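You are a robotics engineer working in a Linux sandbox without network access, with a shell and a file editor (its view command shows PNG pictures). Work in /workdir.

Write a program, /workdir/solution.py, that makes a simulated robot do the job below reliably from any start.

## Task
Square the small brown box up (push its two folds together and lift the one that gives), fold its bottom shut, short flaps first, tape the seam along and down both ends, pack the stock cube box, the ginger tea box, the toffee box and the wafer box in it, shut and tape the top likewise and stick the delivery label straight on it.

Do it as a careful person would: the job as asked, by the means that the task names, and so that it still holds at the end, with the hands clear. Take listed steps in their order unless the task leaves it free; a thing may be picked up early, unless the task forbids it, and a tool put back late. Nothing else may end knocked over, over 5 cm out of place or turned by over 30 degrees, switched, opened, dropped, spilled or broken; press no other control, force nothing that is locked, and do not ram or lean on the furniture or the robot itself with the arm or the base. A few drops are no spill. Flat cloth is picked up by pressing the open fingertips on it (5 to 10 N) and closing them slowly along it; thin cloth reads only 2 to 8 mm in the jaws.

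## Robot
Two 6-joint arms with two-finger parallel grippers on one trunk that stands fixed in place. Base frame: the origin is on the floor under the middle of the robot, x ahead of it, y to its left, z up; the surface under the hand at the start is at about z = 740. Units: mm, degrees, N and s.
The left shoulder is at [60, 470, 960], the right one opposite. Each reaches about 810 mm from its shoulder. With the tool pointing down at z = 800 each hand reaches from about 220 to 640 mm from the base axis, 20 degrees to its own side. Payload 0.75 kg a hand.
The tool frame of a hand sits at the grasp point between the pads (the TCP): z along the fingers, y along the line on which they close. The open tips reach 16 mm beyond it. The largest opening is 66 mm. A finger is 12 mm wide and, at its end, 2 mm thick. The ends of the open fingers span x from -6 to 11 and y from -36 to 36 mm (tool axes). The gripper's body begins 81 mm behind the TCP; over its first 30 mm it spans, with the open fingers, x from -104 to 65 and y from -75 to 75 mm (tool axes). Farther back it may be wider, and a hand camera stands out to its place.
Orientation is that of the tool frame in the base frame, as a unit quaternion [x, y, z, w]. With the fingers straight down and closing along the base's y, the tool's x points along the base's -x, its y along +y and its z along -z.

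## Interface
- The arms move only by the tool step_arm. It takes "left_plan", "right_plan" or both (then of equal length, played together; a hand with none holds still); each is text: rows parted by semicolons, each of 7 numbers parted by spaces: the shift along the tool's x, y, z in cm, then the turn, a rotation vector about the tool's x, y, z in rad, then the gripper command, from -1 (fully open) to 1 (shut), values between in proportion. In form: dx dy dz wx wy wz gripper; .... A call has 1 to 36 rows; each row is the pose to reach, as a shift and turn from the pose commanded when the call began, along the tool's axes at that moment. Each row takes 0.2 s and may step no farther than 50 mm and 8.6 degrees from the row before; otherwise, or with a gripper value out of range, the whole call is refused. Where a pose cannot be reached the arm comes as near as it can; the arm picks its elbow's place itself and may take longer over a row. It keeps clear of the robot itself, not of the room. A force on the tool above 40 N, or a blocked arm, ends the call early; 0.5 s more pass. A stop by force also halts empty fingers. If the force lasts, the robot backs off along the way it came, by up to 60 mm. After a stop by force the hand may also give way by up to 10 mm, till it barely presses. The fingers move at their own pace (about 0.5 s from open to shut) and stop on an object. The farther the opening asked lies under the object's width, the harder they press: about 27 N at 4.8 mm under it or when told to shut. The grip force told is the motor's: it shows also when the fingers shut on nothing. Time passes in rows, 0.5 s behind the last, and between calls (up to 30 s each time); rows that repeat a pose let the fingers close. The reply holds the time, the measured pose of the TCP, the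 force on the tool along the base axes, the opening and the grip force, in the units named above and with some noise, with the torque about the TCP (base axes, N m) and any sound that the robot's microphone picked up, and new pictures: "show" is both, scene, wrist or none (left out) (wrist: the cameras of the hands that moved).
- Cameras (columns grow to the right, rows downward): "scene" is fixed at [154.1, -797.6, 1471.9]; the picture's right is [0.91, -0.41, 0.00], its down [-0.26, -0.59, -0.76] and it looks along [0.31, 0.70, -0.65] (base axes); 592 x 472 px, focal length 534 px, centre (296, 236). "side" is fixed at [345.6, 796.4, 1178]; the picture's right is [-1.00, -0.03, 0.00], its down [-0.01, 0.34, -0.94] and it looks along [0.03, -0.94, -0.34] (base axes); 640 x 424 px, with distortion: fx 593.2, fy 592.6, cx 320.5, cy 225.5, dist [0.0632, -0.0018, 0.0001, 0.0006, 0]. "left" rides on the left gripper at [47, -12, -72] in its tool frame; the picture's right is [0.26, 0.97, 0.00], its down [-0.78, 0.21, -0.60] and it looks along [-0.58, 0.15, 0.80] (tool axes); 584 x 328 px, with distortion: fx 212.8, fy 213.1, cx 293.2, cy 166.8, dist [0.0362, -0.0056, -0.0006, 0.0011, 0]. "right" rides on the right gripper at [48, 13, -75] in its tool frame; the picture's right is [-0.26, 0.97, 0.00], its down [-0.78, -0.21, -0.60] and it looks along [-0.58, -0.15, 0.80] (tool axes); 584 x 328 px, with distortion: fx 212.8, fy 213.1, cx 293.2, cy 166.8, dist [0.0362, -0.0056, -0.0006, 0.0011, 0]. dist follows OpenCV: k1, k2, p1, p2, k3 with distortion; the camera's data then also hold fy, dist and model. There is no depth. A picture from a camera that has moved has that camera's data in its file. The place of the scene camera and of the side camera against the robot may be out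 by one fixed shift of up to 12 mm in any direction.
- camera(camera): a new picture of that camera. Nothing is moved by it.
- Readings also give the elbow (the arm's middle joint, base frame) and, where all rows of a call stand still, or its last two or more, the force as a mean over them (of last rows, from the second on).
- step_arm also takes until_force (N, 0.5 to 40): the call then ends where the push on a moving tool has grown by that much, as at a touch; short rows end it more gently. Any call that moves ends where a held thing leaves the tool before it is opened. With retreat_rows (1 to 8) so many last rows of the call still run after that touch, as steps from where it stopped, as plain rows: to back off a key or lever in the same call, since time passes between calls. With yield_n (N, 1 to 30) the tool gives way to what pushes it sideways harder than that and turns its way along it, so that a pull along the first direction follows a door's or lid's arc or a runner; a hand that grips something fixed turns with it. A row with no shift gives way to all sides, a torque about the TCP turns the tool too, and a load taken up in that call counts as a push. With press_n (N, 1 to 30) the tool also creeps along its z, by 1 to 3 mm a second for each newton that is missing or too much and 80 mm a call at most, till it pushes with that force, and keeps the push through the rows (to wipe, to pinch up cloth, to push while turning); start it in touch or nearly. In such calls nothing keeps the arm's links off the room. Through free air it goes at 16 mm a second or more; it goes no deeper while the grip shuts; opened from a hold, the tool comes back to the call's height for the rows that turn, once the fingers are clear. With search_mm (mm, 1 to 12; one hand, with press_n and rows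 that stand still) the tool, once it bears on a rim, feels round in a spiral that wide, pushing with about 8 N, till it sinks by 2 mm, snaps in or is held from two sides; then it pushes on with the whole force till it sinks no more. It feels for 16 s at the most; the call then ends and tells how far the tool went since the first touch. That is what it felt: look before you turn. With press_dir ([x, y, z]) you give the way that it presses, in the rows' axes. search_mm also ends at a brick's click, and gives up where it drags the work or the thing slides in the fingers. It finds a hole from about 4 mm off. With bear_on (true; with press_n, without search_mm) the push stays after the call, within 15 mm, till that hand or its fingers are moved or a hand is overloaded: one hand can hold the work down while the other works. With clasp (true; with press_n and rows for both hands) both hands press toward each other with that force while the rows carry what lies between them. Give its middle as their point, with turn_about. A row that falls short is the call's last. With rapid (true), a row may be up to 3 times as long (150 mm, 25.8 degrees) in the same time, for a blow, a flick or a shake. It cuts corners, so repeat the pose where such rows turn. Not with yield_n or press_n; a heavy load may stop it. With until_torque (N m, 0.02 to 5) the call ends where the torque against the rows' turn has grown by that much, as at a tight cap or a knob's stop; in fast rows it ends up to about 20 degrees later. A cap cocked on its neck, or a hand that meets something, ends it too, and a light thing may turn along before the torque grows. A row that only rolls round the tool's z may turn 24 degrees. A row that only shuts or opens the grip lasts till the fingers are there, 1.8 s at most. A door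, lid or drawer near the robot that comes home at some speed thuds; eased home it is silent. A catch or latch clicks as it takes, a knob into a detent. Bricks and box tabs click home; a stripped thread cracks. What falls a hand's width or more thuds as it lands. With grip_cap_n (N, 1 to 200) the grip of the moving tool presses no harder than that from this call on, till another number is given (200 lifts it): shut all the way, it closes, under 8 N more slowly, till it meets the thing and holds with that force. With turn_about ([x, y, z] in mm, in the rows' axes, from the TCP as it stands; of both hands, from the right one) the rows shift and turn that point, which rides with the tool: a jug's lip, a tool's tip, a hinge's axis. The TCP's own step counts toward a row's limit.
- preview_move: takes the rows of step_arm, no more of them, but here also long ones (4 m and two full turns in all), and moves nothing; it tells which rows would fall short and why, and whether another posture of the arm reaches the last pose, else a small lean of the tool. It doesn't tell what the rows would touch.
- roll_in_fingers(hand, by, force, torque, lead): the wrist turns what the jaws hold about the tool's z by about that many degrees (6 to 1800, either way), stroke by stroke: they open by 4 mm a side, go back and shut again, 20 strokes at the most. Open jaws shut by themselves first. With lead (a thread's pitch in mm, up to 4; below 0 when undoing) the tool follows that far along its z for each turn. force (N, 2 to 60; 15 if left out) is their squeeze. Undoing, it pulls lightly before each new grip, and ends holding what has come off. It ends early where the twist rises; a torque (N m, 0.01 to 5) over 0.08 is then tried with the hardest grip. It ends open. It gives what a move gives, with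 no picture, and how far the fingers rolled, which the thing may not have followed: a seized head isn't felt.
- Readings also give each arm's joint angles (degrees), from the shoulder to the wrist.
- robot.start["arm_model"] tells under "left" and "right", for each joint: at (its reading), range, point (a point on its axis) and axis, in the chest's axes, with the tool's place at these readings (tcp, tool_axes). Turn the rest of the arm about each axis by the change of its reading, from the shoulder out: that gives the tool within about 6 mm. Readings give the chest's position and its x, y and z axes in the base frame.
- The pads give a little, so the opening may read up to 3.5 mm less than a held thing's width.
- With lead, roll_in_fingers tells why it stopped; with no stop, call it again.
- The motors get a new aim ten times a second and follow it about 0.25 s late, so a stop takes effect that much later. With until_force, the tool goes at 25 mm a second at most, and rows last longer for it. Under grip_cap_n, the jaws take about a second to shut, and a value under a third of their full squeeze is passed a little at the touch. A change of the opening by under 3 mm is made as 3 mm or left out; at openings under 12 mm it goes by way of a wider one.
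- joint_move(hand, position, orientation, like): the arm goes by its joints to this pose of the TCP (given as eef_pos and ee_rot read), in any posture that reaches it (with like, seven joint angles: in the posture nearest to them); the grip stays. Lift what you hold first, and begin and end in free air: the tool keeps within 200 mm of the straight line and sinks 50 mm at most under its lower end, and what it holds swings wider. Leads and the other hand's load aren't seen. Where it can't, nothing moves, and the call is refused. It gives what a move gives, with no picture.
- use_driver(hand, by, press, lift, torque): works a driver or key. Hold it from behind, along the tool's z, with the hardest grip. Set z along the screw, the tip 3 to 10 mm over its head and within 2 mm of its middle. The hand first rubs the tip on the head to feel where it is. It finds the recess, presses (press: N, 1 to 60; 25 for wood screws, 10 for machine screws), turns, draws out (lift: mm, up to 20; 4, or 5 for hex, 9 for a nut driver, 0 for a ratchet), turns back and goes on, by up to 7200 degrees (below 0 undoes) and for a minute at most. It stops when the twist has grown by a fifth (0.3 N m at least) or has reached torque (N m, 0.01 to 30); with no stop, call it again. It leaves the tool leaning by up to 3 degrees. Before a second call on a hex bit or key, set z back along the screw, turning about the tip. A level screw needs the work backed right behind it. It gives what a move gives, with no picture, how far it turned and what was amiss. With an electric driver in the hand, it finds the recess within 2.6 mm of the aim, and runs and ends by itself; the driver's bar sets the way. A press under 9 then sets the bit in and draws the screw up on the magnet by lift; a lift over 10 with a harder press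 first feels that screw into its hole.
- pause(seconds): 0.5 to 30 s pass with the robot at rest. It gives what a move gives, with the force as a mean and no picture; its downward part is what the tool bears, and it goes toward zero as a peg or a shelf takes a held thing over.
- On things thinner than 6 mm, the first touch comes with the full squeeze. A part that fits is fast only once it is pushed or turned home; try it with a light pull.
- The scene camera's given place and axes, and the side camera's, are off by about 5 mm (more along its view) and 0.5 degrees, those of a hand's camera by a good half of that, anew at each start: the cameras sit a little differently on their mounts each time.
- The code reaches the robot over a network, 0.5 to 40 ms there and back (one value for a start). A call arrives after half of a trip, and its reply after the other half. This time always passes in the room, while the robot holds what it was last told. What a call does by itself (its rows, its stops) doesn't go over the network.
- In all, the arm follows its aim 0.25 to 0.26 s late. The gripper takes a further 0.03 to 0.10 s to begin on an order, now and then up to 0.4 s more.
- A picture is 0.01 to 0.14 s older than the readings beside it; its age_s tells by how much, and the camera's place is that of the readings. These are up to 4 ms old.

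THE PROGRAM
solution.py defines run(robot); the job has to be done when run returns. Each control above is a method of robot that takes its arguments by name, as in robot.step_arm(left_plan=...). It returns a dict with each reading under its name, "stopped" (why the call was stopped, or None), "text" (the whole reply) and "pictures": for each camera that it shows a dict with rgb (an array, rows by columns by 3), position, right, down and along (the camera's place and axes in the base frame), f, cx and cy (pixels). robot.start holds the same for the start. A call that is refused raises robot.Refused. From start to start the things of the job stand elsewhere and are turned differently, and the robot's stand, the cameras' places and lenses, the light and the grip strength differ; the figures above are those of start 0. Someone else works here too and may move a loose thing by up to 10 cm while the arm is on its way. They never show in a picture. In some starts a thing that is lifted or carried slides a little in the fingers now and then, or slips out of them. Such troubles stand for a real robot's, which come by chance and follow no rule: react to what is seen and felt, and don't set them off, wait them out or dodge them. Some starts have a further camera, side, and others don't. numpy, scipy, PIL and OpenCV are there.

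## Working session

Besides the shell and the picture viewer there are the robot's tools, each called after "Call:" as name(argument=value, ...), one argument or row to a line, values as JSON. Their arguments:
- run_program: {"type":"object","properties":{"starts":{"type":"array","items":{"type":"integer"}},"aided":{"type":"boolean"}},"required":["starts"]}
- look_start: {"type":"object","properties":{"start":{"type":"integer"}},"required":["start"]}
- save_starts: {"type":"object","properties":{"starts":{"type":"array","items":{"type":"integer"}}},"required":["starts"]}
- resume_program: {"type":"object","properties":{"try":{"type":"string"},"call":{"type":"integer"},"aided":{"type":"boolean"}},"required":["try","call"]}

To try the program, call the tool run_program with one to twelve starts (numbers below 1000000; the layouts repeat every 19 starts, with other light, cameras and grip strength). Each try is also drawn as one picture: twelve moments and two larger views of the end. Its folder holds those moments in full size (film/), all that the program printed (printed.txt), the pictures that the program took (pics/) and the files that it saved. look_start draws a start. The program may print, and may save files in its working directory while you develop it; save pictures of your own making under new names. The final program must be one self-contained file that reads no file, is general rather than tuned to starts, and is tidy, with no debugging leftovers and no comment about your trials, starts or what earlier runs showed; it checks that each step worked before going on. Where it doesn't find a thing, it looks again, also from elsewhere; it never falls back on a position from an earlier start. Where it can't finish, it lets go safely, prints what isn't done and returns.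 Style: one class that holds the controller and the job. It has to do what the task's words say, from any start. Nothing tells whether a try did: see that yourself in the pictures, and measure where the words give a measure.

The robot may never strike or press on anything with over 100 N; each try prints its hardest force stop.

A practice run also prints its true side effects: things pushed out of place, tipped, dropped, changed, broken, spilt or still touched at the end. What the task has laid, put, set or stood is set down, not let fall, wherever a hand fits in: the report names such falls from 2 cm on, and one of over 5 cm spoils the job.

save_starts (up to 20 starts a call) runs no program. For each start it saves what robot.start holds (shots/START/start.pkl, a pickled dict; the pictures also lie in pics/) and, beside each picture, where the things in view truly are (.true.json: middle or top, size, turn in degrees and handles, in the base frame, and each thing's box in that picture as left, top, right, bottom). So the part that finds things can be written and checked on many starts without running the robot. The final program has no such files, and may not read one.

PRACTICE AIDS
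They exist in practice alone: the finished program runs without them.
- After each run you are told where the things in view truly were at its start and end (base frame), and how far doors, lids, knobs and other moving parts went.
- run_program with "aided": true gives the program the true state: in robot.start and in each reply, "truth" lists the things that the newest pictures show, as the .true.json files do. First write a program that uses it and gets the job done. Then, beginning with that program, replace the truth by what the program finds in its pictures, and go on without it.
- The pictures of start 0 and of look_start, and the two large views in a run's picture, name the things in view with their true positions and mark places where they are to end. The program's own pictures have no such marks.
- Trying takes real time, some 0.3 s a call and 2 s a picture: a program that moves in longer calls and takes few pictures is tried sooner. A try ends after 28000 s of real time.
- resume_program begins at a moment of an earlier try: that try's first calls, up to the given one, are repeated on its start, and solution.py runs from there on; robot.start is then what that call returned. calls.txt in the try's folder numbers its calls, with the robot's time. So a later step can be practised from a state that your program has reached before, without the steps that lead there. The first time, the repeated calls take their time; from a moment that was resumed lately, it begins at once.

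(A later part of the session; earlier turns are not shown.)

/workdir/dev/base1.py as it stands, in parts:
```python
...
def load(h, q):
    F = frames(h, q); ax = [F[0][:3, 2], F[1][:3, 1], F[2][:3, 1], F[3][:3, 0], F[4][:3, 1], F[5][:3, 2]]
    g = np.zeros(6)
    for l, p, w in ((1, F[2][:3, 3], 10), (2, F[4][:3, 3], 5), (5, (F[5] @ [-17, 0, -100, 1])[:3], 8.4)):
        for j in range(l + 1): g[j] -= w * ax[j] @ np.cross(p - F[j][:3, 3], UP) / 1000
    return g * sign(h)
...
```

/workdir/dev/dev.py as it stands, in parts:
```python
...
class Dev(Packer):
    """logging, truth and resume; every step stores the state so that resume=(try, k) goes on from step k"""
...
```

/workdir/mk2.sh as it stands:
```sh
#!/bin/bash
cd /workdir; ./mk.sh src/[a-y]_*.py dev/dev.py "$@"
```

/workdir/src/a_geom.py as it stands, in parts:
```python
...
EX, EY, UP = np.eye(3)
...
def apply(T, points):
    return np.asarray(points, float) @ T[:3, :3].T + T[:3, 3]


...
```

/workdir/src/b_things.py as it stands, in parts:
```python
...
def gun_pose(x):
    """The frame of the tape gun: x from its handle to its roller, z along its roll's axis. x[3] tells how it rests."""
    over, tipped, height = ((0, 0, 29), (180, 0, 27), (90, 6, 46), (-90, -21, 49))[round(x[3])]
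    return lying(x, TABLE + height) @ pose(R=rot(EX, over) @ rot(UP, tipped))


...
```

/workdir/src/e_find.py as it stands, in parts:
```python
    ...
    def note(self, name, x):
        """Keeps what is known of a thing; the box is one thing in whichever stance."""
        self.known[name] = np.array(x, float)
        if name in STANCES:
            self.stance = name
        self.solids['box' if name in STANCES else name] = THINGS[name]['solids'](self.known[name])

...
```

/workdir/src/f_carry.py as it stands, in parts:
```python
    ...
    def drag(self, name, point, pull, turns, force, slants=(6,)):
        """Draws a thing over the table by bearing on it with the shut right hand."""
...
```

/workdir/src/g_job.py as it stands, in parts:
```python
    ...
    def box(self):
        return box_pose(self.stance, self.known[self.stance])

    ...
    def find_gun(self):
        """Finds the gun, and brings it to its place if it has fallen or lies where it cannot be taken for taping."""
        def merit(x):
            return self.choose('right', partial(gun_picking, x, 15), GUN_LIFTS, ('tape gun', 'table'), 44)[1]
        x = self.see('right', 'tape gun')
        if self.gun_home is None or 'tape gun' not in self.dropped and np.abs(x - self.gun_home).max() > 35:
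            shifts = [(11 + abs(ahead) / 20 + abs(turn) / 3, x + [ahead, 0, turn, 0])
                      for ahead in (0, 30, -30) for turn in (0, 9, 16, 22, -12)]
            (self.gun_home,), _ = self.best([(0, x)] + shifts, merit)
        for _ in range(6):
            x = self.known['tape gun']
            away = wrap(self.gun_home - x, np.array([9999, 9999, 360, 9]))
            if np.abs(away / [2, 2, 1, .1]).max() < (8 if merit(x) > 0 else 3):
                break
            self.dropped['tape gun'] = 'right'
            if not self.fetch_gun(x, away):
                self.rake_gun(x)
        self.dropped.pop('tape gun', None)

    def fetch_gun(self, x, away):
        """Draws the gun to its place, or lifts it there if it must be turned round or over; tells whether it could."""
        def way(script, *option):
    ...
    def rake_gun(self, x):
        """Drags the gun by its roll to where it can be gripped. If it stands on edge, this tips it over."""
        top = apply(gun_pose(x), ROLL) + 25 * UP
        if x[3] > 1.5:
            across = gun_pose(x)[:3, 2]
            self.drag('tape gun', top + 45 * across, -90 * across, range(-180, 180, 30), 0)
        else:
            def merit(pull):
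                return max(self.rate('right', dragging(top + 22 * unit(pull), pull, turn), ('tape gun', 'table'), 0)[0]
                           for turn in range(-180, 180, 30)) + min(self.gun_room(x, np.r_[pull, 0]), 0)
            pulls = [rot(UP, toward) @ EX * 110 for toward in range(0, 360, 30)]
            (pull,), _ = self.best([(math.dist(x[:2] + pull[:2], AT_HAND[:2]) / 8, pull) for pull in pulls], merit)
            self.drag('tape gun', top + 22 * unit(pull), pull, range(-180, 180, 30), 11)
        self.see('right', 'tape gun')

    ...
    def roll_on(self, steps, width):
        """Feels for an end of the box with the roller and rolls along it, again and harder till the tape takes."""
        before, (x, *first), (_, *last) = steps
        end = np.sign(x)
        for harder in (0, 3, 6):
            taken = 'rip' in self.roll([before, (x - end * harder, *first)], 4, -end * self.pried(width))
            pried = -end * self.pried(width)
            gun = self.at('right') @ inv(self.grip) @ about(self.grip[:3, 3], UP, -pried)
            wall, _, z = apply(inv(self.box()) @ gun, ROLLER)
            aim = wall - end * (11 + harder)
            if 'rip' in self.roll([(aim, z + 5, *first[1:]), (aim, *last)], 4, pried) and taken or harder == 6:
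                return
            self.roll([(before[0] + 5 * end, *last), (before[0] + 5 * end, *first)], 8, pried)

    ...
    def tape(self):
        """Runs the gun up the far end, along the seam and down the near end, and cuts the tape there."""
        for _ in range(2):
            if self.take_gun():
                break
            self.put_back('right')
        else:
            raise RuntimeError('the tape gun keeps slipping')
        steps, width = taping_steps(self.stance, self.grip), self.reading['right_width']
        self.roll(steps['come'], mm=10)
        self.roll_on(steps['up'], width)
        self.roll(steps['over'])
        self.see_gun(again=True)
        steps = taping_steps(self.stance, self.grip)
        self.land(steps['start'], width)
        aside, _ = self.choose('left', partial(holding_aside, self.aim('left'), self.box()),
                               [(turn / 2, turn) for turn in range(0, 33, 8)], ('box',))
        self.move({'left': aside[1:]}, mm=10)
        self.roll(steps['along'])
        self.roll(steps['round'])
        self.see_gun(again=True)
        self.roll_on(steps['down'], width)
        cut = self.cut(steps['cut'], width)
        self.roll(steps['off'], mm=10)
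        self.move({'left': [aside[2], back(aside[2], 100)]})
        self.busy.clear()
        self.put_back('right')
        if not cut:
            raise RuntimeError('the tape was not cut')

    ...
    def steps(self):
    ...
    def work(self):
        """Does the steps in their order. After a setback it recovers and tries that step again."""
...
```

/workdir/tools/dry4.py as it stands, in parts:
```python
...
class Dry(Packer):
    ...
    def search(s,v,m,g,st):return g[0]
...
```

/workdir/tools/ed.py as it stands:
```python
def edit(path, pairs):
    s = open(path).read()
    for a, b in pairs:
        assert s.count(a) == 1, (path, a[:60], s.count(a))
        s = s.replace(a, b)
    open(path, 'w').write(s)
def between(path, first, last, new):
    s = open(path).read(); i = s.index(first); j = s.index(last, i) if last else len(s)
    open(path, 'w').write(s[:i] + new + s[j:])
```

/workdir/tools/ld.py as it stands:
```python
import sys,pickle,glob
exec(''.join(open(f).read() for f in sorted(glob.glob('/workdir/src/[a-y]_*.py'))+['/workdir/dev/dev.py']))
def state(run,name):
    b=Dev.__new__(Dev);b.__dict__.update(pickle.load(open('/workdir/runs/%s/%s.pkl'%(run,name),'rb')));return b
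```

```bash
cd /workdir && ./lg 097_start234 176 250 'xxxx' | cut -c1-170 | grep -v "heard" | head -70; ls runs/097_start234 | head -80 | tr '\n' ' '; ls runs/097_start234/pics | sed -n 28,50p | tr '\n' ' '
```

```text
176 take/jaws:1425 R [375 -613 764] e[-1 -1 -2] F[1 -1 2] w22.1 g28 red t [395 -577 769] y28 t0
177 tape/take_gun:2098 R [359 -650 823] e[-2 -1 -1] F[-3 4 -2] w21.9 red t [395 -647 832] y-7 t59
178 tape/take_gun:2098 R [359 -662 884] e[-2 0 -3] F[0 1 -6] w21.9 red t [395 -661 891] y-2 t78
179 reach/travel:1097 R [383 -329 1249] e[4 0 -5] F[4 -1 -2] w21.8 red t [351 -310 1288] y92 t68
180 reach/travel:1097 R [480 -302 1143] e[3 0 -6] F[6 0 -3] w21.8 red t [464 -297 1098] y107 t92
181 reach/travel:1097 R [489 -310 1142] e[1 0 -6] F[-4 0 -6] w21.8 red t [473 -304 1098] y107 t92
182 reach/travel:1097 R [575 -300 1010] e[0 -1 -4] F[-5 0 -4] w21.8 red t [542 -283 974] y137 t92
184 tape/roll:2107 R [575 -303 947] e[1 -1 -4] F[0 0 -2] w21.8 phi 150 t90 roller [124 -5 22] fk [136 -1 14] box [-11 -4 0]
185 roll_on/roll:2107 R [564 -299 948] e[7 -12 -3] F[11 -5 -5] w21.9 phi 148 t90 roller [116 -6 16] fk [126 1 13] box [-11 -4 0]
186 roll_on/roll:2107 R [569 -302 962] e[4 -8 -5] F[3 -3 -8] w22.1 phi 154 t91 roller [115 -6 49] fk [125 0 47] box [-11 -4 0]
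187 tape/roll:2107 R [486 -230 1103] e[3 -1 -7] F[5 1 -4] w22.1 phi 108 t89 roller [95 -7 76] fk [106 -1 73] box [-11 -4 0]
189 land/roll:2107 R [421 -185 1138] e[9 -13 40] F[12 -5 21] w24.2 btf 3 ftf -2 small [367 -52 866] y141 t90 phi 105 t91 roller [14 -7 66] fk [69 15 93] box [-11 -8 0]
190 land/roll:2107 R [421 -185 1136] e[9 -13 39] F[12 -4 22] w24.2 small [368 -50 866] y141 t90 box [-11 -6 0]
191 land/roll:2107 R [421 -184 1135] e[9 -13 38] F[11 -5 20] w24.2 box [-11 -6 0]
TROUBLE 191 shut and tape its bottom RuntimeError('the roller has caught on the box') ['seal:2208', 'tape:2156', 'land:2135']
MARK T192 call 192
193 let_go:2317 L [313 -63 1002] e[-2 -2 -6] F[1 -2 -2] red t [388 -169 1044] y137 t90
194 let_go:2317 R [385 -214 1167] e[3 1 -9] F[1 0 -7] w21.8 red t [374 -217 1084] y132 t91
195 reach/travel:1097 R [478 -317 1118] e[2 -1 -6] F[1 -1 -2] w21.8 red t [448 -301 1039] y120 t84
196 reach/travel:1097 R [425 -330 1187] e[1 0 -3] F[-5 1 -5] w21.8 red t [334 -298 1206] y156 t84
197 reach/travel:1097 R [383 -644 910] e[-1 0 3] F[0 2 0] red t [473 -572 786] y-3 t90
> 197 stopped in row 36 (right hand): the held thing left the tool
198 travel/anchor:1074 L [313 -61 1007] e[-1 0 -1] F[2 -2 0]
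199 travel/anchor:1074 R [383 -644 911] e[0 0 1] F[0 0 -2]
TROUBLE 199 let go RuntimeError('a move was stopped in row 36 (right hand): the held thing left the tool
MARK T200 call 200
201 let_go/jaws:2311 R [383 -644 911] e[0 0 1] F[0 -1 -1] w65.8 g0
202 go_to_any/travel:1083 L [300 450 1091] e[0 0 1] F[2 0 2]
203 go_to_any/travel:1083 R [301 -451 1091] e[1 -1 1] F[2 0 2] w65.8 btf 1
204 go_to_any/travel:1083 R [349 -602 1046] e[-1 0 -1] F[-2 3 -1] w65.8
fit 205 see/fit:1301 [ 482.5 -575.6 -3.7 2. ] hits [46] of [58] doubt 0.6
SAW tape gun [482 -576 -4 2] error [9 -4 -1]
206 reach/travel:1097 R [503 -622 912] e[-1 0 4] F[-4 2 0]
207 reach/travel:1097 R [516 -621 883] e[0 -1 1] F[-7 2 0]
208 rake_gun/drag:1472 R [516 -621 844] e[0 -1 4] F[1 -1 2]
209 rake_gun/drag:1473 R [522 -531 879] e[0 0 -3] F[-1 1 -2] red t [467 -506 786] y20 t90
210 go_to_any/travel:1083 R [477 -593 1045] e[0 -1 0] F[0 0 -2] w65.8
fit 211 see/fit:1301 [ 479.2 -506.9 20.5 2. ] hits [40] of [54] doubt 1.2
SAW tape gun [479 -507 20 2] error [12 -1 0]
212 reach/travel:1097 R [530 -535 887] e[1 0 5] F[0 0 2]
213 rake_gun/drag:1472 R [529 -535 845] e[0 0 4] F[2 0 2]
214 rake_gun/drag:1473 R [498 -449 880] e[0 1 -2] F[0 0 -3] red t [435 -446 786] y44 t90
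215 go_to_any/travel:1083 R [467 -533 1032] e[-1 1 1] F[1 0 -2]
fit 216 see/fit:1301 [ 445.6 -447.9 44. 2. ] hits [54] of [75] doubt 0.5
SAW tape gun [446 -448 44 2] error [11 -2 0]
217 reach/travel:1097 R [504 -455 887] e[1 -1 5] F[1 0 2]
218 rake_gun/drag:1472 R [504 -454 845] e[0 -1 4] F[1 0 2]
219 rake_gun/drag:1473 R [440 -390 881] e[-1 -1 0] F[0 0 -3] red t [384 -405 786] y67 t90
220 go_to_any/travel:1083 R [385 -516 1016] e[1 1 1] F[5 -1 1] w65.6
fit 221 see/fit:1301 [ 396.3 -406.5 66.6 2. ] hits [39] of [53] doubt 0.9
SAW tape gun [396 -406 67 2] error [12 -1 0]
222 reach/travel:1097 R [453 -390 884] e[0 0 2] F[-5 -2 0]
223 rake_gun/drag:1472 R [454 -390 845] e[1 0 4] F[2 0 2]
224 rake_gun/drag:1473 R [370 -354 881] e[0 0 -1] F[0 -1 -2] small [367 -47 866] y141 t90 red t [325 -390 786] y89 t90
225 go_to_any/travel:1083 R [348 -441 1040] e[0 -1 -1] F[0 0 -3] w65.6
fit 226 see/fit:1301 [ 335.1 -386.5 88.5 3. ] hits [35] of [59] doubt 1.0
SAW tape gun [335 -386 88 3] error [10 4 -1]
227 reach/travel:1097 R [294 -346 877] e[1 -1 3] F[1 0 2]
228 rake_gun/drag:1472 R [293 -346 836] e[0 0 2] F[1 0 3]
229 rake_gun/drag:1473 R [383 -348 874] e[0 0 -1] F[-1 -1 -3] red t [393 -402 786] y65 t90
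230 go_to_any/travel:1083 R [332 -469 1034] e[0 0 -1] F[1 0 -4]
fit 231 see/fit:1301 [ 402.9 -403.6 64.5 3. ] hits [50] of [71] doubt 0.9
SAW tape gun [403 -404 65 3] error [10 -2 0]
232 reach/travel:1097 R [380 -348 878] e[0 0 3] F[1 -1 2]
233 rake_gun/drag:1472 R [381 -348 837] e[1 0 3] F[1 -1 3] ftf -0
234 rake_gun/drag:1473 R [462 -388 873] e[0 -1 -2] F[0 0 -3] red t [451 -442 786] y40 t90
235 go_to_any/travel:1083 R [397 -458 1050] e[0 0 -2] F[0 0 -3]
fit 236 see/fit:1301 [ 461.9 -442.5 40.1 3. ] hits [37] of [57] doubt 1.2
SAW tape gun [462 -442 40 3] error [11 0 0]
237 go_to_any/travel:1083 R [240 -302 1072] e[0 0 0] F[3 1 3]
004.pk 005.pk 007.pk 008.pk 011.pk 013.pk 016.pk 018.pk 020.pk 023.pk 025.pk 029.pk 031.pk 034.pk 037.pk 040.pk 043.pk 046.pk 048.pk 050.pk 054.pk 065.pk 069.pk 088.pk 099.pk 101.pk 104.pk 117.pk 118.pk 128.pk 130.pk 136.pk 142.pk 157.pk 165.pk 167.pk 170.pk 174.pk 183.pk 188.pk 192.pk 200.pk 205.pk 211.pk 216.pk 221.pk 226.pk 231.pk 236.pk 238.pk 240.pk 242.pk 244.pk 246.pk 254.pk 256.pk 258.pk 260.pk 262.pk 263.pk 268.pk 270.pk 272.pk 274.pk 276.pk 284.pk 286.pk 288.pk 291.pk 293.pk 295.pk 299.pk 302.pk 304.pk 306.pk 308.pk 309.pk 314.pk 316.pk 318.pk 030_left.png 033_left.json 033_left.png 039_right.json 039_right.png 041_right.json 041_right.png 045_right.json 045_right.png 049_right.json 049_right.png 053_right.json 053_right.png 057_right.json 057_right.png 061_right.json 061_right.png 064_right.json 064_right.png 067_left.json 067_left.png 072_left.json 072_left.png 
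```

```bash
cd /workdir && sed -n 1,129p src/b_things.py | grep -v "^$" | sed -n 8,75p; sed -n 95,129p src/b_things.py; sed -n 1,95p src/e_find.py
```

```text
FACES = ([0, 1, 2], [0, 2, 1], [1, 2, 0])
FEEDER_HEIGHT = 815.3
AT_HAND = np.array([410, -500, 10, 0.])
ROLL, ROLLER = np.array([36, 10, 0.]), np.array([141, -49, 0.])
def flat_model(x):
    """The flat carton about its middle: x from its left fold to its right one, y toward its top flaps."""
    sheets = [(-184, 7, -35, 12, 124), (-33, 12.5, 183, 12.5, 128), (-184, 1, 34, 1, 128), (36, 1, 184, 4, 124)]
    shapes = [apply(lying(x), [(u, s * half, z) for u, z in ((left, low), (right, high)) for s in (1, -1)])
              for left, low, right, high, half in sheets]
    return {CARD: shapes + [corners(block(lying(x), [-183, -123, 4], [183, 123, 7]))]}
def flat_solids(x):
    return [block(lying(x), [-185, -128, 0], [185, 128, 13])]
def upright_model(x):
    """The upright box with its floor."""
    return {CARD: [corners(solid) for solid in (*box_solids('upright', x), footprint(x, -4))]}
def goods_solids(name, x):
    """One of the goods; x[3] tells on which face it lies."""
    half = np.array(GOODS[name][1])[FACES[round(x[3])]] / 2
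    return [(lying(x, TABLE + half[2]), half)]
def goods_look(name):
    others = [colour for colour, _ in GOODS.values() if colour != GOODS[name][0]]
    return GOODS[name][0] + '/white ' + ' '.join(others)
def gun_pose(x):
    """The frame of the tape gun: x from its handle to its roller, z along its roll's axis. x[3] tells how it rests."""
    over, tipped, height = ((0, 0, 29), (180, 0, 27), (90, 6, 46), (-90, -21, 49))[round(x[3])]
    return lying(x, TABLE + height) @ pose(R=rot(EX, over) @ rot(UP, tipped))
def gun_arc(radius, z, angles=range(0, 360, 15)):
    return [ROLL + (radius * cos(a), radius * sin(a), z) for a in angles]
def gun_model(G, flipped=False):
    """Roll, core and handle, as far as the plate leaves them in sight."""
    edge, face = (22.2, -24) if flipped else (-99, 25)
    handle = [(x, -18 + s * y, t * z) for x in (-152.5, -23) for y, z in ((11, 11), (7, 16))
              for s in (1, -1) for t in (1, -1)]
    roll, core = (np.maximum(arc, [-99, edge, -99])
                  for arc in (gun_arc(54.3, -24) + gun_arc(54.3, 24), gun_arc(37.5, face)))
    return {'tape red/card white': [apply(G, roll)], 'red/white': [apply(G, core), apply(G, handle)]}
# The edges of roll, core, plate and neck that show to the camera of a hand that holds the gun.
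GUN_EDGES = np.vstack([gun_arc(54.3, 24, range(110, 260, 3)), gun_arc(37.9, 24, range(110, 260, 3)),
                       gun_arc(54.3, -24, range(182, 226, 2)), np.linspace([-30, -35.8, -25.6], [8, -35.8, -25.6], 16),
                       np.linspace([-38, 22.2, -25.6], [-24, 22.2, -25.6], 8),
                       np.linspace([-23.3, -28, -25.6], [-23.3, -8, -25.6], 16)])
def gun_load(grip):
    """Balls that cover the gun, and where its weight acts, in the frame of a tool that holds it."""
    balls = np.array([(35, 11, 0, 58), (95, -25, 0, 36), (135, -42, 0, 32), (-70, -18, 0, 22), (-105, -18, 0, 22),
                      (-138, -18, 0, 22)], float)
    return np.column_stack([apply(inv(grip), balls[:, :3]), balls[:, 3]]), np.r_[inv(grip)[:3, 3], 4.5]
def gun_solids(x):
    G = gun_pose(x)
    roll = [block(G @ pose(ROLL, rot(UP, a)), [-50, -27, -29], [50, 27, 29]) for a in (0, 60, 120)]
    return roll + [block(G, [-154, -30, -29], [-20, -6, 16]), block(G, [80, -62, -29], [154, 10, 27])]
def label_model(x):
    """The label on the box; x[3] tells how far its pinched end is bent up."""
    L, ends = lying(x, BOX_HEIGHT['upright'] + TOP + 1), ((57, 0), (x[3] / 6 - 57, x[3]))
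    return {'white grey/': [apply(L, [(u, y, z) for u, z in (end, (-16, 0)) for y in (-38, 38)]) for end in ends]}
def feeder_solids(x):
    """The feeder, and the label on it."""
    L = lying(x, FEEDER_HEIGHT)
    return [block(L, [-33, -60, -75], [85, 60, -1]), block(L, [-57, -38, 0], [57, 38, 0])]
def feeder_model(x):
    feeder, label = map(corners, feeder_solids(x))
    return {'white/': [label], 'dark/white grey': [feeder]}
def leaflet_solids(x, depth=150):
    return [block(lying(x) @ pose(R=rot(EY, 25)), [0, -212, 0], [depth, 212, 300])]
def thing(solids, look, height, distance, slant, model=None, extras=(), rests=0):
    """How to see a thing: at what height to aim, from how far and how slanted.
    extras tells how far its numbers after the third may be off, and rests in how many ways it can lie.
    """
    return dict(solids=solids, look=look, height=height, distance=distance, slant=slant,

def feeder_model(x):
    feeder, label = map(corners, feeder_solids(x))
    return {'white/': [label], 'dark/white grey': [feeder]}


def leaflet_solids(x, depth=150):
    return [block(lying(x) @ pose(R=rot(EY, 25)), [0, -212, 0], [depth, 212, 300])]


def thing(solids, look, height, distance, slant, model=None, extras=(), rests=0):
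    """How to see a thing: at what height to aim, from how far and how slanted.

    extras tells how far its numbers after the third may be off, and rests in how many ways it can lie.
    """
    return dict(solids=solids, look=look, height=height, distance=distance, slant=slant,
                spread=[40, 40, 20, *extras], rests=rests,
                model=model or (lambda x: {look: [corners(solid) for solid in solids(x)]}))


THINGS = {
    'flat': thing(flat_solids, CARD, 750, (330, 450), (0, 35), flat_model),
    'tube': thing(partial(box_solids, 'tube'), CARD, 820, (340, 480), (25, 55), extras=[20, 2, 2, 2, 2]),
    'inverted': thing(partial(box_solids, 'inverted'), CARD, 870, (380, 480), (45, 65), extras=[4, 3, 3, 3, 3]),
    'upright': thing(partial(box_solids, 'upright'), CARD, 820, (340, 460), (40, 60), upright_model, [1, 3, 3, 3, 3]),
    'tape gun': thing(gun_solids, 'tape/', 780, (200, 290), (0, 30),
                      lambda x: gun_model(gun_pose(x), round(x[3]) == 1), [.01], 4),
    'feeder': thing(feeder_solids, 'white/', FEEDER_HEIGHT, (180, 280), (0, 40),
                    lambda x: {'white/': [corners(feeder_solids(x)[1])]}),
    'label': thing(lambda x: [], 'white grey/', 846, (190, 290), (0, 45), label_model, [10]),
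    'leaflet': thing(leaflet_solids, 'white/', 800, (400, 500), (20, 60),
                     lambda x: {'white/card tape grey': [corners(leaflet_solids(x, 0)[0])]}),
    **{name: thing(partial(goods_solids, name), goods_look(name), 765, (190, 290), (0, 30), None, [.01], 3)
       for name in GOODS}}
STANCES = ('flat', 'tube', 'inverted', 'upright')

    # -------------------------------------------------------------- finding things

    def note(self, name, x):
        """Keeps what is known of a thing; the box is one thing in whichever stance."""
        self.known[name] = np.array(x, float)
        if name in STANCES:
            self.stance = name
        self.solids['box' if name in STANCES else name] = THINGS[name]['solids'](self.known[name])

    def fit(self, views, name, guesses, loosely=False):
        """A thing's numbers as some views show them, and whether its outline matches them well.

        Fitted loosely, the box's flaps may be far from where they were.
        """
        model, spread = THINGS[name]['model'], np.array(THINGS[name]['spread'])
        x = self.search(views, model, guesses, np.r_[20, 20, 10, np.where(spread[3:] > (2 if loosely else 10), 24, 0)])
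        x, hits, sought, doubt = self.refine(views, model, x, spread)
        return x, hits.sum() > max(.5 * sought.sum(), 12) and doubt[:3].max() < 2

    def spot(self, views, name, low, high, headings, extras=()):
        """Guesses at a thing's numbers, from the patches of its colour between two corners of the table."""
        patches = self.blobs(views, THINGS[name]['look'], THINGS[name]['height'], low, high)
        guesses = [np.r_[p, a, extras] for p in patches for a in headings]
        if name == 'tape gun':
            return [np.r_[apply(gun_pose(x), -ROLL - 34 * EY * (round(x[3]) == 1))[:2], x[2:]] for x in guesses]
        return guesses

    def see(self, hand, name, here=False, otherwise=None):
        """Finds a thing anew with a hand's camera: from where that is, if here, and else or then from elsewhere.

        For the box, otherwise gives the angles that some flaps have if they are not as they should be.
        """
        kind, before, views, fallen = THINGS[name], self.known[name], [], name in self.dropped and not here
        x = before
        for attempt in range(4):
            wider = 60 * attempt + 140 * fallen
            if attempt or not here:
                if attempt > 1 and OTHER[hand] not in self.busy:
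                    self.park(OTHER[hand])
                fan = 22 + 15 * attempt if name in BOX_HEIGHT else 180
                places = self.viewpoints(hand, np.r_[x[:2], kind['height']],
                                         np.add(kind['distance'], [140 * fallen, wider]),
                                         np.add(kind['slant'], [0, 5 * attempt]),
                                         ('box' if name in (*STANCES, 'label') else name,),
                                         heading(x[:2] - SHOULDER[hand][:2]) + np.array([-fan, fan]))
                places = [q for q in places if all(apart(self.tool(hand, q), self.tool(hand, view['joints']))[1] > 35
                                                   for view in views)]
                if not places:
                    continue
                self.opening[hand] = OPEN
                self.go_to_any(hand, places, 4 * (name in STANCES))
            views = views[-1:] + [self.picture(hand)]
            turns = (0, 45, 90, 135) if name in GOODS else before[2] + np.arange(-20, 340 if fallen else 21, 20)
            area = before[:2] + np.array([[-1], [1]]) * (130 + wider + 100 * fallen)
            rests = range(kind['rests'] if attempt or fallen else 0) or [before[3:]]
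            guesses = [before] + [guess for rest in rests for guess in self.spot(views, name, *area, turns, rest)]
            guesses += [with_flaps(guess, otherwise) for guess in guesses if otherwise]
            x, sure = self.fit(views, name, guesses, attempt > 1)
            if sure:
                self.note(name, x)
                return x
        raise RuntimeError('the %s is not to be seen' % ('box' if name in STANCES else name))

    def unmoved(self, hand, name):
        """Whether, seen from where a hand is, a thing still stands where it was found."""
        kind, before = THINGS[name], self.known[name]
        x, hits, sought, _ = self.refine([self.picture(hand)], kind['model'], before, np.minimum(kind['spread'], 4),
                                         widths=(16, 8, 4, 3))
        return hits[0] >= .3 * sought[0] - 3 and np.linalg.norm(x[:2] - before[:2]) < (16 if name in STANCES else 8)

    def adjust(self, views, x, widths):
        """Fits the flat carton's place and the errors of both arms and their cameras to views of the carton."""
        def model(x):
            for hand, errors in zip(SIDE, x[3:].reshape(2, 15)):
                self.offset[hand], self.base[hand] = np.radians(errors[:6]), errors[6:9]
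                turn = cv2.Rodrigues(np.radians(errors[12:]))[0]
                self.mount[hand] = shifted(MOUNT[hand], errors[9:12]) @ pose(R=turn)
            return flat_model(x)
        spread = [1e4] * 3 + [.8, .8, .8, 3, 3, 3, 12, 5, 5, 5, 4, 4, .3, .3, .3] * 2
        x, hits, sought, _ = self.refine(views, model, x, spread, np.r_[x[:3], np.zeros(30)], widths)
        model(x)
        return x, hits / np.maximum(sought, 1)

    def overview(self, shift):
        """Pictures of the whole table from both hands, high above it."""
        def above(hand, pitch):
            R = rot(EY, -pitch) @ rot(UP, -15 * SIDE[hand]) @ DOWN
            return pose([310 + 2 * pitch, 230 * SIDE[hand] - 100 + shift, 1110], R)
        views = []
        for hand in sorted(SIDE, key=lambda h: -self.arm_gap(h, self.postures(h, above(h, -5))[0])[0]):
            self.reach(hand, [above(hand, -5), above(hand, 15)])
        for pitch in (-5, 15):
            self.move({hand: [above(hand, pitch)] * 2 for hand in SIDE})
            views += [self.picture(hand) for hand in SIDE]
```

```bash
cd /workdir && ./lg 097_start234 251 345 | cut -c1-150 | grep -E "gun|red t|fit .* [0-3]\. *\] hits" | head -50
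```

```text
fit 256 see/fit:1301 [ 462.9 -446.2 37.2 3. ] hits [29] of [90] doubt 0.8
fit 258 see/fit:1301 [ 463. -446.1 36.7 3. ] hits [31 27] of [91 73] doubt 0.6
fit 260 see/fit:1301 [ 463.3 -446. 37.1 3. ] hits [25 27] of [72 65] doubt 0.8
fit 262 see/fit:1301 [ 464.9 -442.4 38.7 3. ] hits [21 33] of [62 59] doubt 0.7
TROUBLE 262 shut and tape its bottom RuntimeError('the tape gun is not to be seen') ['seal:2208', 'tape:2145', 'take_gun:2091', 'find_gun:2036', 'see:
fit 286 see/fit:1301 [ 459.5 -446.5 37.7 3. ] hits [45] of [88] doubt 0.5
SAW tape gun [460 -447 38 3] error [9 -5 -2]
fit 288 see/fit:1301 [ 464.4 -448.8 38.9 3. ] hits [32] of [32] doubt 2.2
fit 291 see/fit:1301 [ 463.4 -448.1 37.1 3. ] hits [33 14] of [33 81] doubt 0.4
fit 293 see/fit:1301 [ 463.7 -443.7 37.5 3. ] hits [19 39] of [79 70] doubt 0.6
fit 295 see/fit:1301 [ 466.2 -442.8 37.5 3. ] hits [39 38] of [71 78] doubt 0.6
SAW tape gun [466 -443 37 3] error [15 -1 -3]
297 take_gun/take:1421 R [432 -473 837] e[0 0 5] F[-2 -2 4] w43.4 red t [455 -449 788] y35 t75
298 take/settle:1422 R [431 -472 834] e[0 1 1] F[-2 0 4] w43.5 red t [455 -450 788] y33 t68
fit 299 take/unmoved:1423 [ 452.7 -438.5 45.2 3. ] hits [20] of [104] doubt 0.5
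300 take_gun/take:1430 R [430 -473 901] e[-1 0 0] F[3 2 -5] w43.5 red t [455 -450 788] y33 t66
fit 302 see/fit:1301 [ 455.1 -439. 28.4 3. ] hits [14] of [42] doubt 3.7
fit 304 see/fit:1301 [ 460.2 -443. 41. 3. ] hits [14 26] of [43 85] doubt 0.7
fit 306 see/fit:1301 [ 461.1 -441.4 41.6 3. ] hits [26 29] of [83 73] doubt 0.7
fit 308 see/fit:1301 [ 463.6 -440.4 41.3 3. ] hits [29 31] of [72 80] doubt 0.8
TROUBLE 308 shut and tape its bottom RuntimeError('the tape gun is not to be seen') ['seal:2208', 'tape:2145', 'take_gun:2094', 'take:1414', 'see:2449
fit 332 see/fit:1301 [ 463.8 -444.9 39. 3. ] hits [39] of [85] doubt 0.8
fit 334 see/fit:1301 [ 463. -443.7 40.1 3. ] hits [39 29] of [87 67] doubt 0.8
fit 336 see/fit:1301 [ 467.3 -440.6 40.3 3. ] hits [30 27] of [68 101] doubt 0.5
fit 338 see/fit:1301 [ 466.6 -441.2 40.3 3. ] hits [26 31] of [97 70] doubt 0.5
TROUBLE 338 shut and tape its bottom RuntimeError('the tape gun is not to be seen') ['seal:2208', 'tape:2145', 'take_gun:2091', 'find_gun:2036', 'see:
```

```bash
cd /workdir && ls tools | tr '\n' ' '; cat > tools/gunview.py <<'E'
import sys
exec(open('/workdir/tools/ld.py').read())
run=sys.argv[1];ims=[]
for k in sys.argv[2:]:
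    d=pickle.load(open('/workdir/runs/%s/%03d.pk'%(run,int(k)),'rb'));im=d['p']['rgb']
    ims.append(cv2.resize(im,(584,328)))
while len(ims)%2: ims.append(0*ims[0])
cv2.imwrite('/workdir/view/g.png',np.vstack([np.hstack(ims[i:i+2]) for i in range(0,len(ims),2)])[...,::-1])
E
python3 tools/gunview.py 097_start234 183 188 205 221 226 256
```

```text
anch.py astdiff.py bench.py cls.py crop.py dragmap.py drops.py dry.py dry2.py dry3.py dry4.py dry5.py dry6.py ed.py expo.py expo2.py fitarm.py fitarm2.py fitkp.py flapsee.py flex.py flex2.py foldl.py foldr.py folds.py full.py gdrops.py gfetch.py grip.py gseat.py gsee.py gunfit.py gunfit2.py gunfit3.py gunfit4.py gunfit5.py gunmap.py gunmap2.py gunmap3.py gunv.py holds.py lab.py lab2.py lay.py layouts.pkl layouts.py ld.py mont.py names.py off.py ov.py paths.py pk.py plot.py pnp.py q2max.py rollq.py sag.py sag2.py sag3.py sawerr.py show.py skew.py st.py startstat.py sub.py surv.py t_cal.py t_kin.py t_rep.py tapesheet.py why.py wrap.py 
```

View /workdir/view/g.png

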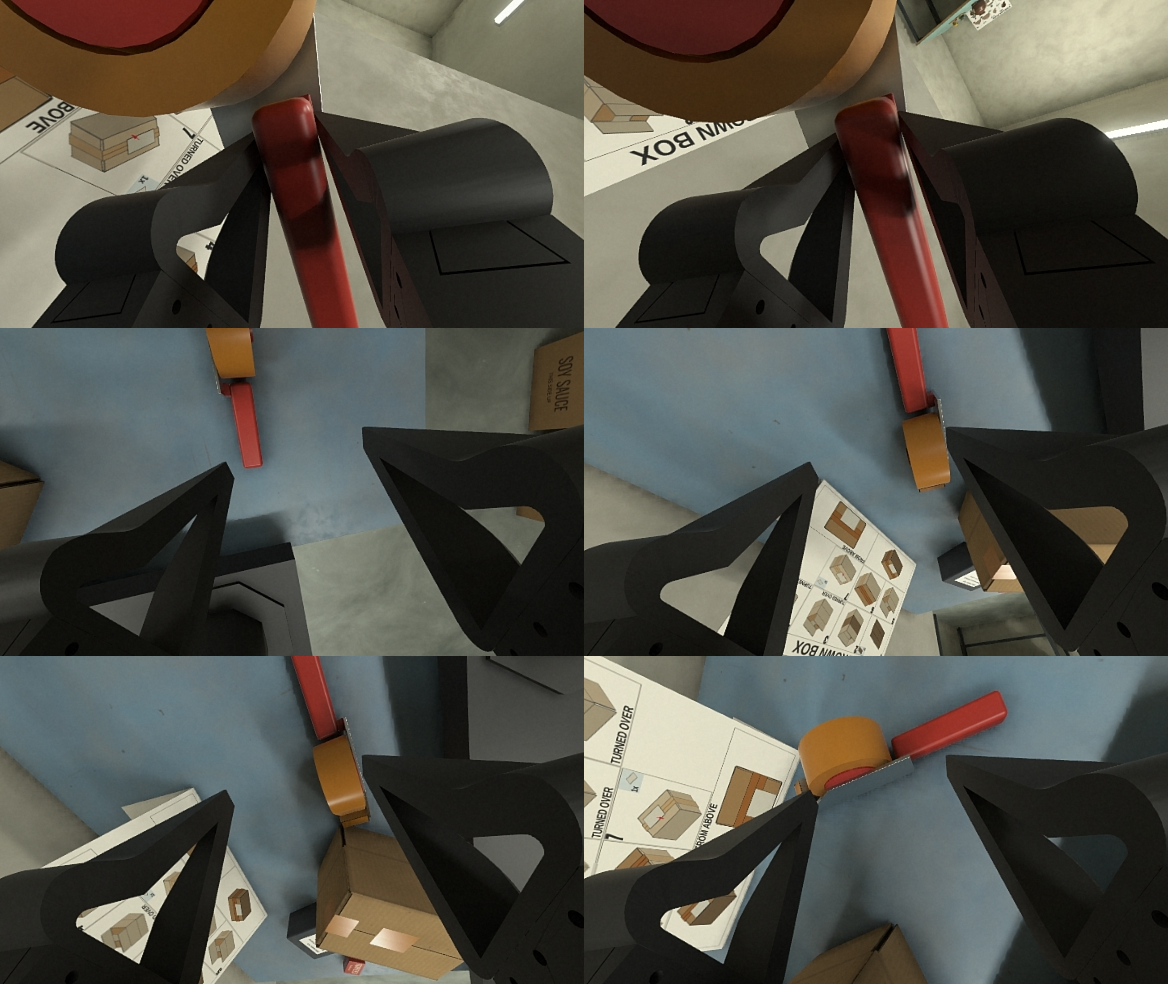

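```bash
cd /workdir && cat > tools/wallstat.py <<'E'
import glob,re,numpy as np
np.set_printoptions(suppress=True,linewidth=200,precision=2)
R=[];N=[]
def g(l):
    m=re.search(r' e\[(.*?)\].*w([\d.]+).*phi (-?\d+) t-?\d+ roller \[(.*?)\] fk \[(.*?)\] box \[(.*?)\]',l)
    f=lambda s:np.array([int(v) for v in s.split()])
    return m and dict(e=f(m[1]),w=float(m[2]),phi=int(m[3]),t=f(m[4]),fk=f(m[5]),b=f(m[6]),l=l,z=int(re.search(r'R \[.*? .*? (.*?)\]',l)[1]))
for f in sorted(glob.glob('/workdir/runs/0[789]*/log.txt')+glob.glob('/workdir/runs/1*/log.txt')):
    if f.split('/')[-2]<'078':continue
    L=[g(l) for l in open(f) if re.match(r'\d+ ',l) and g(l)]
    for k,d in enumerate(L):
        if 'roll_on' in d['l'] and d['phi']>130 and 'roll_on' not in L[k-1]['l']:
            s=L[k:k+16]
            over=next((x for x in s if 100<x['phi']<120 and 'roll_on' not in x['l']),None)
            j=next((i for i,x in enumerate(s) if 'roll_on' in x['l'] and x['phi']<40),None)
            if over is None or j is None or abs(s[j]['b'][0]-d['b'][0])>6:continue
            pr=np.clip(4.7*(d['w']-L[k-1]['w']),0,18)
            pre,near=s[j-1],s[j]
            R.append([d['fk'][0]+pr*1.57,over['t'][0]-over['b'][0]-over['fk'][0],pre['t'][0]-pre['b'][0]-pre['fk'][0],pre['t'][2],near['t'][2],near['fk'][2],d['z']>920,pre['t'][0]-pre['b'][0]]);N.append(f.split('/')[-2]+' '+near['l'].split()[0])
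R=np.array(R);print(len(R));print(R.mean(0),R.std(0));print(np.corrcoef(R[:,:3].T))
for k in (1,2):
    p=np.polyfit(R[:,0],R[:,k],1);print(p,np.std(R[:,k]-np.polyval(p,R[:,0])))
for s in (0,1):print(s,R[R[:,6]==s].mean(0),R[R[:,6]==s].std(0))
for n,r in zip(N,R):
    if r[4]>52 or r[1]>7:print(n,r)
E
python3 tools/wallstat.py
```

```text
Traceback (most recent call last):
  File "/workdir/tools/wallstat.py", line 10, in <module>
    L=[g(l) for l in open(f) if re.match(r'\d+ ',l) and g(l)]
                                                        ~^^^
  File "/workdir/tools/wallstat.py", line 7, in g
    return m and dict(e=f(m[1]),w=float(m[2]),phi=int(m[3]),t=f(m[4]),fk=f(m[5]),b=f(m[6]),l=l,z=int(re.search(r'R \[.*? .*? (.*?)\]',l)[1]))
                                                                                                     ~~~~~~~~~~~~~~~~~~~~~~~~~~~~~~~~~~~^^^
TypeError: 'NoneType' object is not subscriptable
```

```bash
cd /workdir && sed -i "s/if re.match(r'\\\\d+ ',l) and g(l)\]/if re.match(r'\\\\d+ ',l) and '| R [' in l and g(l)]/" tools/wallstat.py && python3 tools/wallstat.py
```

```text
144
[ 125.84   -1.15   -1.9    49.32   34.88   46.2     0.53 -131.46] [2.06 2.35 2.72 4.39 6.68 3.58 0.5  2.81]
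[[ 1.   -0.45 -0.17]
 [-0.45  1.    0.38]
 [-0.17  0.38  1.  ]]
[-0.51 62.94] 2.100514399777663
[-0.22 25.73] 2.6785623815537045
0 [ 126.01   -1.01   -2.     51.18   34.24   45.42    0.   -131.93] [1.68 2.34 2.56 3.74 5.52 2.09 0.   2.41]
1 [ 125.68   -1.26   -1.82   47.7    35.43   46.88    1.   -131.05] [2.33 2.35 2.85 4.27 7.5  4.38 0.   3.06]
078_start32 217 [ 120.    5.    4.   53.   64.   66.    1. -125.]
097_start222 184 [ 117.    7.    8.   57.   63.   64.    1. -122.]
```

```bash
cd /workdir && python3 - <<'E'
exec(open('tools/ed.py').read())
edit('src/g_job.py',[
('''        """Feels for an end of the box with the roller and rolls along it, again and harder till the tape takes."""
''','''        """Rolls along an end of the box, again and harder till the tape takes, and gives where the roller met it."""
'''),
("""and taken or harder == 6:
                return
""","""and taken or harder == 6:
                return wall
"""),
("""        self.roll_on(steps['up'], width)
""","""        farther = .7 * np.clip(self.roll_on(steps['up'], width) - 126, -10, 5)
        self.note(self.stance, np.r_[apply(self.box(), farther * EX)[:2], self.known[self.stance][2:]])
"""),
('''        """Drags the gun by its roll to where it can be gripped. If it stands on edge, this tips it over."""
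''','''        """Drags the gun by its roll to where it can be gripped. If it stands on edge, a rising push tips it over."""
'''),
("""            across = gun_pose(x)[:3, 2]
            self.drag('tape gun', top + 45 * across, -90 * across, range(-180, 180, 30), 0)
""","""            across = gun_pose(x)[:3, 2]
            self.drag('tape gun', top + 45 * across - 30 * UP, 65 * UP - 80 * across, range(-180, 180, 30), 0)
"""),
("""            if np.abs(away / [2, 2, 1, .1]).max() < (8 if merit(x) > 0 else 3):
                break
""","""            if np.abs(away / [2, 2, 1, .1]).max() < (8 if merit(x) > 0 else 3):
                break
"""),
("""                self.rake_gun(x)
        self.dropped.pop('tape gun', None)
""","""                self.rake_gun(x)
        if self.known['tape gun'][3] > .5:
            raise RuntimeError('the tape gun does not lie on its side')
        self.dropped.pop('tape gun', None)
"""),
])
E
sed -n 1,27p dev/dev.py; cat > exp/k1.py <<'E'
def run(robot):
    Dev(robot, resume=('097_start234', 'T200'), last=3).work()
E
./mk2.sh exp/k1.py
```

```text
import pickle, copy, os, sys, time, json, glob, traceback
np.set_printoptions(precision=1, suppress=True, linewidth=200)
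BOX = 'small brown box'; GUN = 'red tape gun'
def fmt(v): return '[' + ' '.join('%.0f' % a for a in np.ravel(v)) + ']'
def pad(b):
    b.__dict__.setdefault('laid', None); b.__dict__.setdefault('dazzled', set())
    if 'tape gun' in b.known: b.known['tape gun'] = np.r_[b.known['tape gun'], 0][:4]
    if b.gun_home is not None: b.gun_home = np.r_[b.gun_home, 0][:4]
class Dev(Packer):
    """logging, truth and resume; every step stores the state so that resume=(try, k) goes on from step k"""
    def __init__(self, robot, resume=None, last=99, once=False):
        self.n = 0; self.truth = {}; self.k = 0
        Packer.__init__(self, robot) if not resume else None
        if resume:
            self.adrift = set(); self.seat = np.zeros(5); self.setbacks = 0
            self.__dict__.update(pickle.load(open('/workdir/runs/%s/m%s.pkl' % resume, 'rb'))); self.robot = robot
            pad(self)
            if isinstance(self.dropped, set): self.dropped = dict.fromkeys(self.dropped, 'right')
        else:
            for t in robot.start.get('truth') or []: self.truth[t['name']] = dict(t, n=0)
        self.troubled = resume and str(resume[1]).startswith('T')
        self.first, self.last, self.once = self.k, last, once
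    def log(self, *a):
        open('log.txt', 'a').write(' '.join(' '.join(map(str, a)).split()) + '\n')
    def steps(self):
        return Packer.steps(self)[self.first:self.last + 1]
```

Call:
resume_program(
  try="097_start234",
  call=200,
  aided=true,
)

```text
start 234: the program ran to its end; ended at 1242 s after 234 calls; force stops 0; side effects: none; picture: runs/098_start234/film.png
truly, at the start (base frame, mm): small brown box middle [357.0, -196.0, 742.0], turned -115.0 degrees; stock cube box middle [252.0, 14.0, 755.0], turned 0.0 degrees; small brown box inside top [316.0, -177.0, 818.0], turned -115.0 degrees; ginger tea box middle [346.0, 243.0, 760.0], turned 15.0 degrees; toffee box middle [355.0, -10.0, 756.0], turned -8.0 degrees; wafer box middle [325.0, 135.0, 759.0], turned 126.0 degrees; delivery label middle [493.0, 44.0, 815.0], turned -73.0 degrees; small brown box back top flap middle [374.0, -369.0, 751.0], turned to 0.0 degrees (shut 90.0, open 0.0); small brown box front top flap middle [437.0, -233.0, 742.0], turned to 0.0 degrees (shut 90.0, open 0.0); small brown box left top flap middle [448.0, -200.0, 748.0], turned to 0.0 degrees (shut 90.0, open 0.0); small brown box back wall middle [293.0, -332.0, 751.0], turned to 178.0 degrees (shut 90.0, open 0.0); label feeder middle [518.0, 51.0, 777.0], turned -73.0 degrees; small brown box left wall middle [371.0, -164.0, 748.0], turned to 2.0 degrees (shut 90.0, open 0.0); leaflet middle [728.0, -222.0, 873.0], turned -97.0 degrees; red tape gun middle [394.0, -575.0, 769.0], turned 27.0 degrees; small brown box left bottom flap middle [294.0, -128.0, 748.0], turned to 0.0 degrees (shut 90.0, open 0.0)
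truly, at the end (base frame, mm): small brown box middle [369.0, -52.0, 866.0], turned 143.0 degrees; stock cube box middle [438.0, 166.0, 755.0], turned 105.0 degrees; small brown box inside top [323.0, -114.0, 911.0], turned 143.0 degrees; ginger tea box middle [346.0, 243.0, 760.0], turned 15.0 degrees; toffee box middle [482.0, 278.0, 756.0], turned 60.0 degrees; wafer box middle [325.0, 135.0, 759.0], turned 126.0 degrees; delivery label middle [493.0, 44.0, 815.0], turned -73.0 degrees; small brown box front bottom flap middle [346.0, -83.0, 917.0], turned to 90.3 degrees (shut 90.0, open 0.0); small brown box right bottom flap middle [264.0, -69.0, 913.0], turned to 90.0 degrees (shut 90.0, open 0.0); small brown box right wall middle [234.0, -46.0, 866.0], turned to 89.7 degrees (shut 90.0, open 0.0); small brown box left bottom flap middle [382.0, -158.0, 913.0], turned to 90.0 degrees (shut 90.0, open 0.0); small brown box back bottom flap middle [299.0, -144.0, 917.0], turned to 90.2 degrees (shut 90.0, open 0.0); small brown box left wall middle [412.0, -181.0, 866.0], turned to 89.7 degrees (shut 90.0, open 0.0); small brown box front top flap middle [369.0, -53.0, 778.0], turned to 0.4 degrees (shut 90.0, open 0.0); small brown box right top flap middle [234.0, -46.0, 782.0], turned to 0.0 degrees (shut 90.0, open 0.0); label feeder middle [518.0, 51.0, 777.0], turned -73.0 degrees
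truly, parts that move: small brown box back top flap turns from 90 (shut) to 0 (open) degrees: 0 at the start, -1.9 to 3.4 on the way, -1.1 at the end; small brown box front top flap turns from 90 (shut) to 0 (open) degrees: 0 at the start, -1.8 to 3.6 on the way, 0.4 at the end; small brown box left top flap turns from 90 (shut) to 0 (open) degrees: 0 at the start, 0 to 0 on the way, -0 at the end; small brown box back wall turns from 90 (shut) to 0 (open) degrees: 178 at the start, 89 to 178 on the way, 90.3 at the end; small brown box left wall turns from 90 (shut) to 0 (open) degrees: 2 at the start, 2 to 91 on the way, 89.7 at the end; small brown box left bottom flap turns from 90 (shut) to 0 (open) degrees: 0 at the start, 0 to 122.6 on the way, 90 at the end; small brown box back bottom flap turns from 90 (shut) to 0 (open) degrees: 0 at the start, -9.3 to 90.3 on the way, 90.2 at the end; small brown box front bottom flap turns from 90 (shut) to 0 (open) degrees: 0 at the start, -1.5 to 90.3 on the way, 90.3 at the end
Could not find what has fallen: the tape gun does not lie on its side.
Could not shut and tape its bottom: the tape gun keeps slipping.
The box is packed, taped and labelled.
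```

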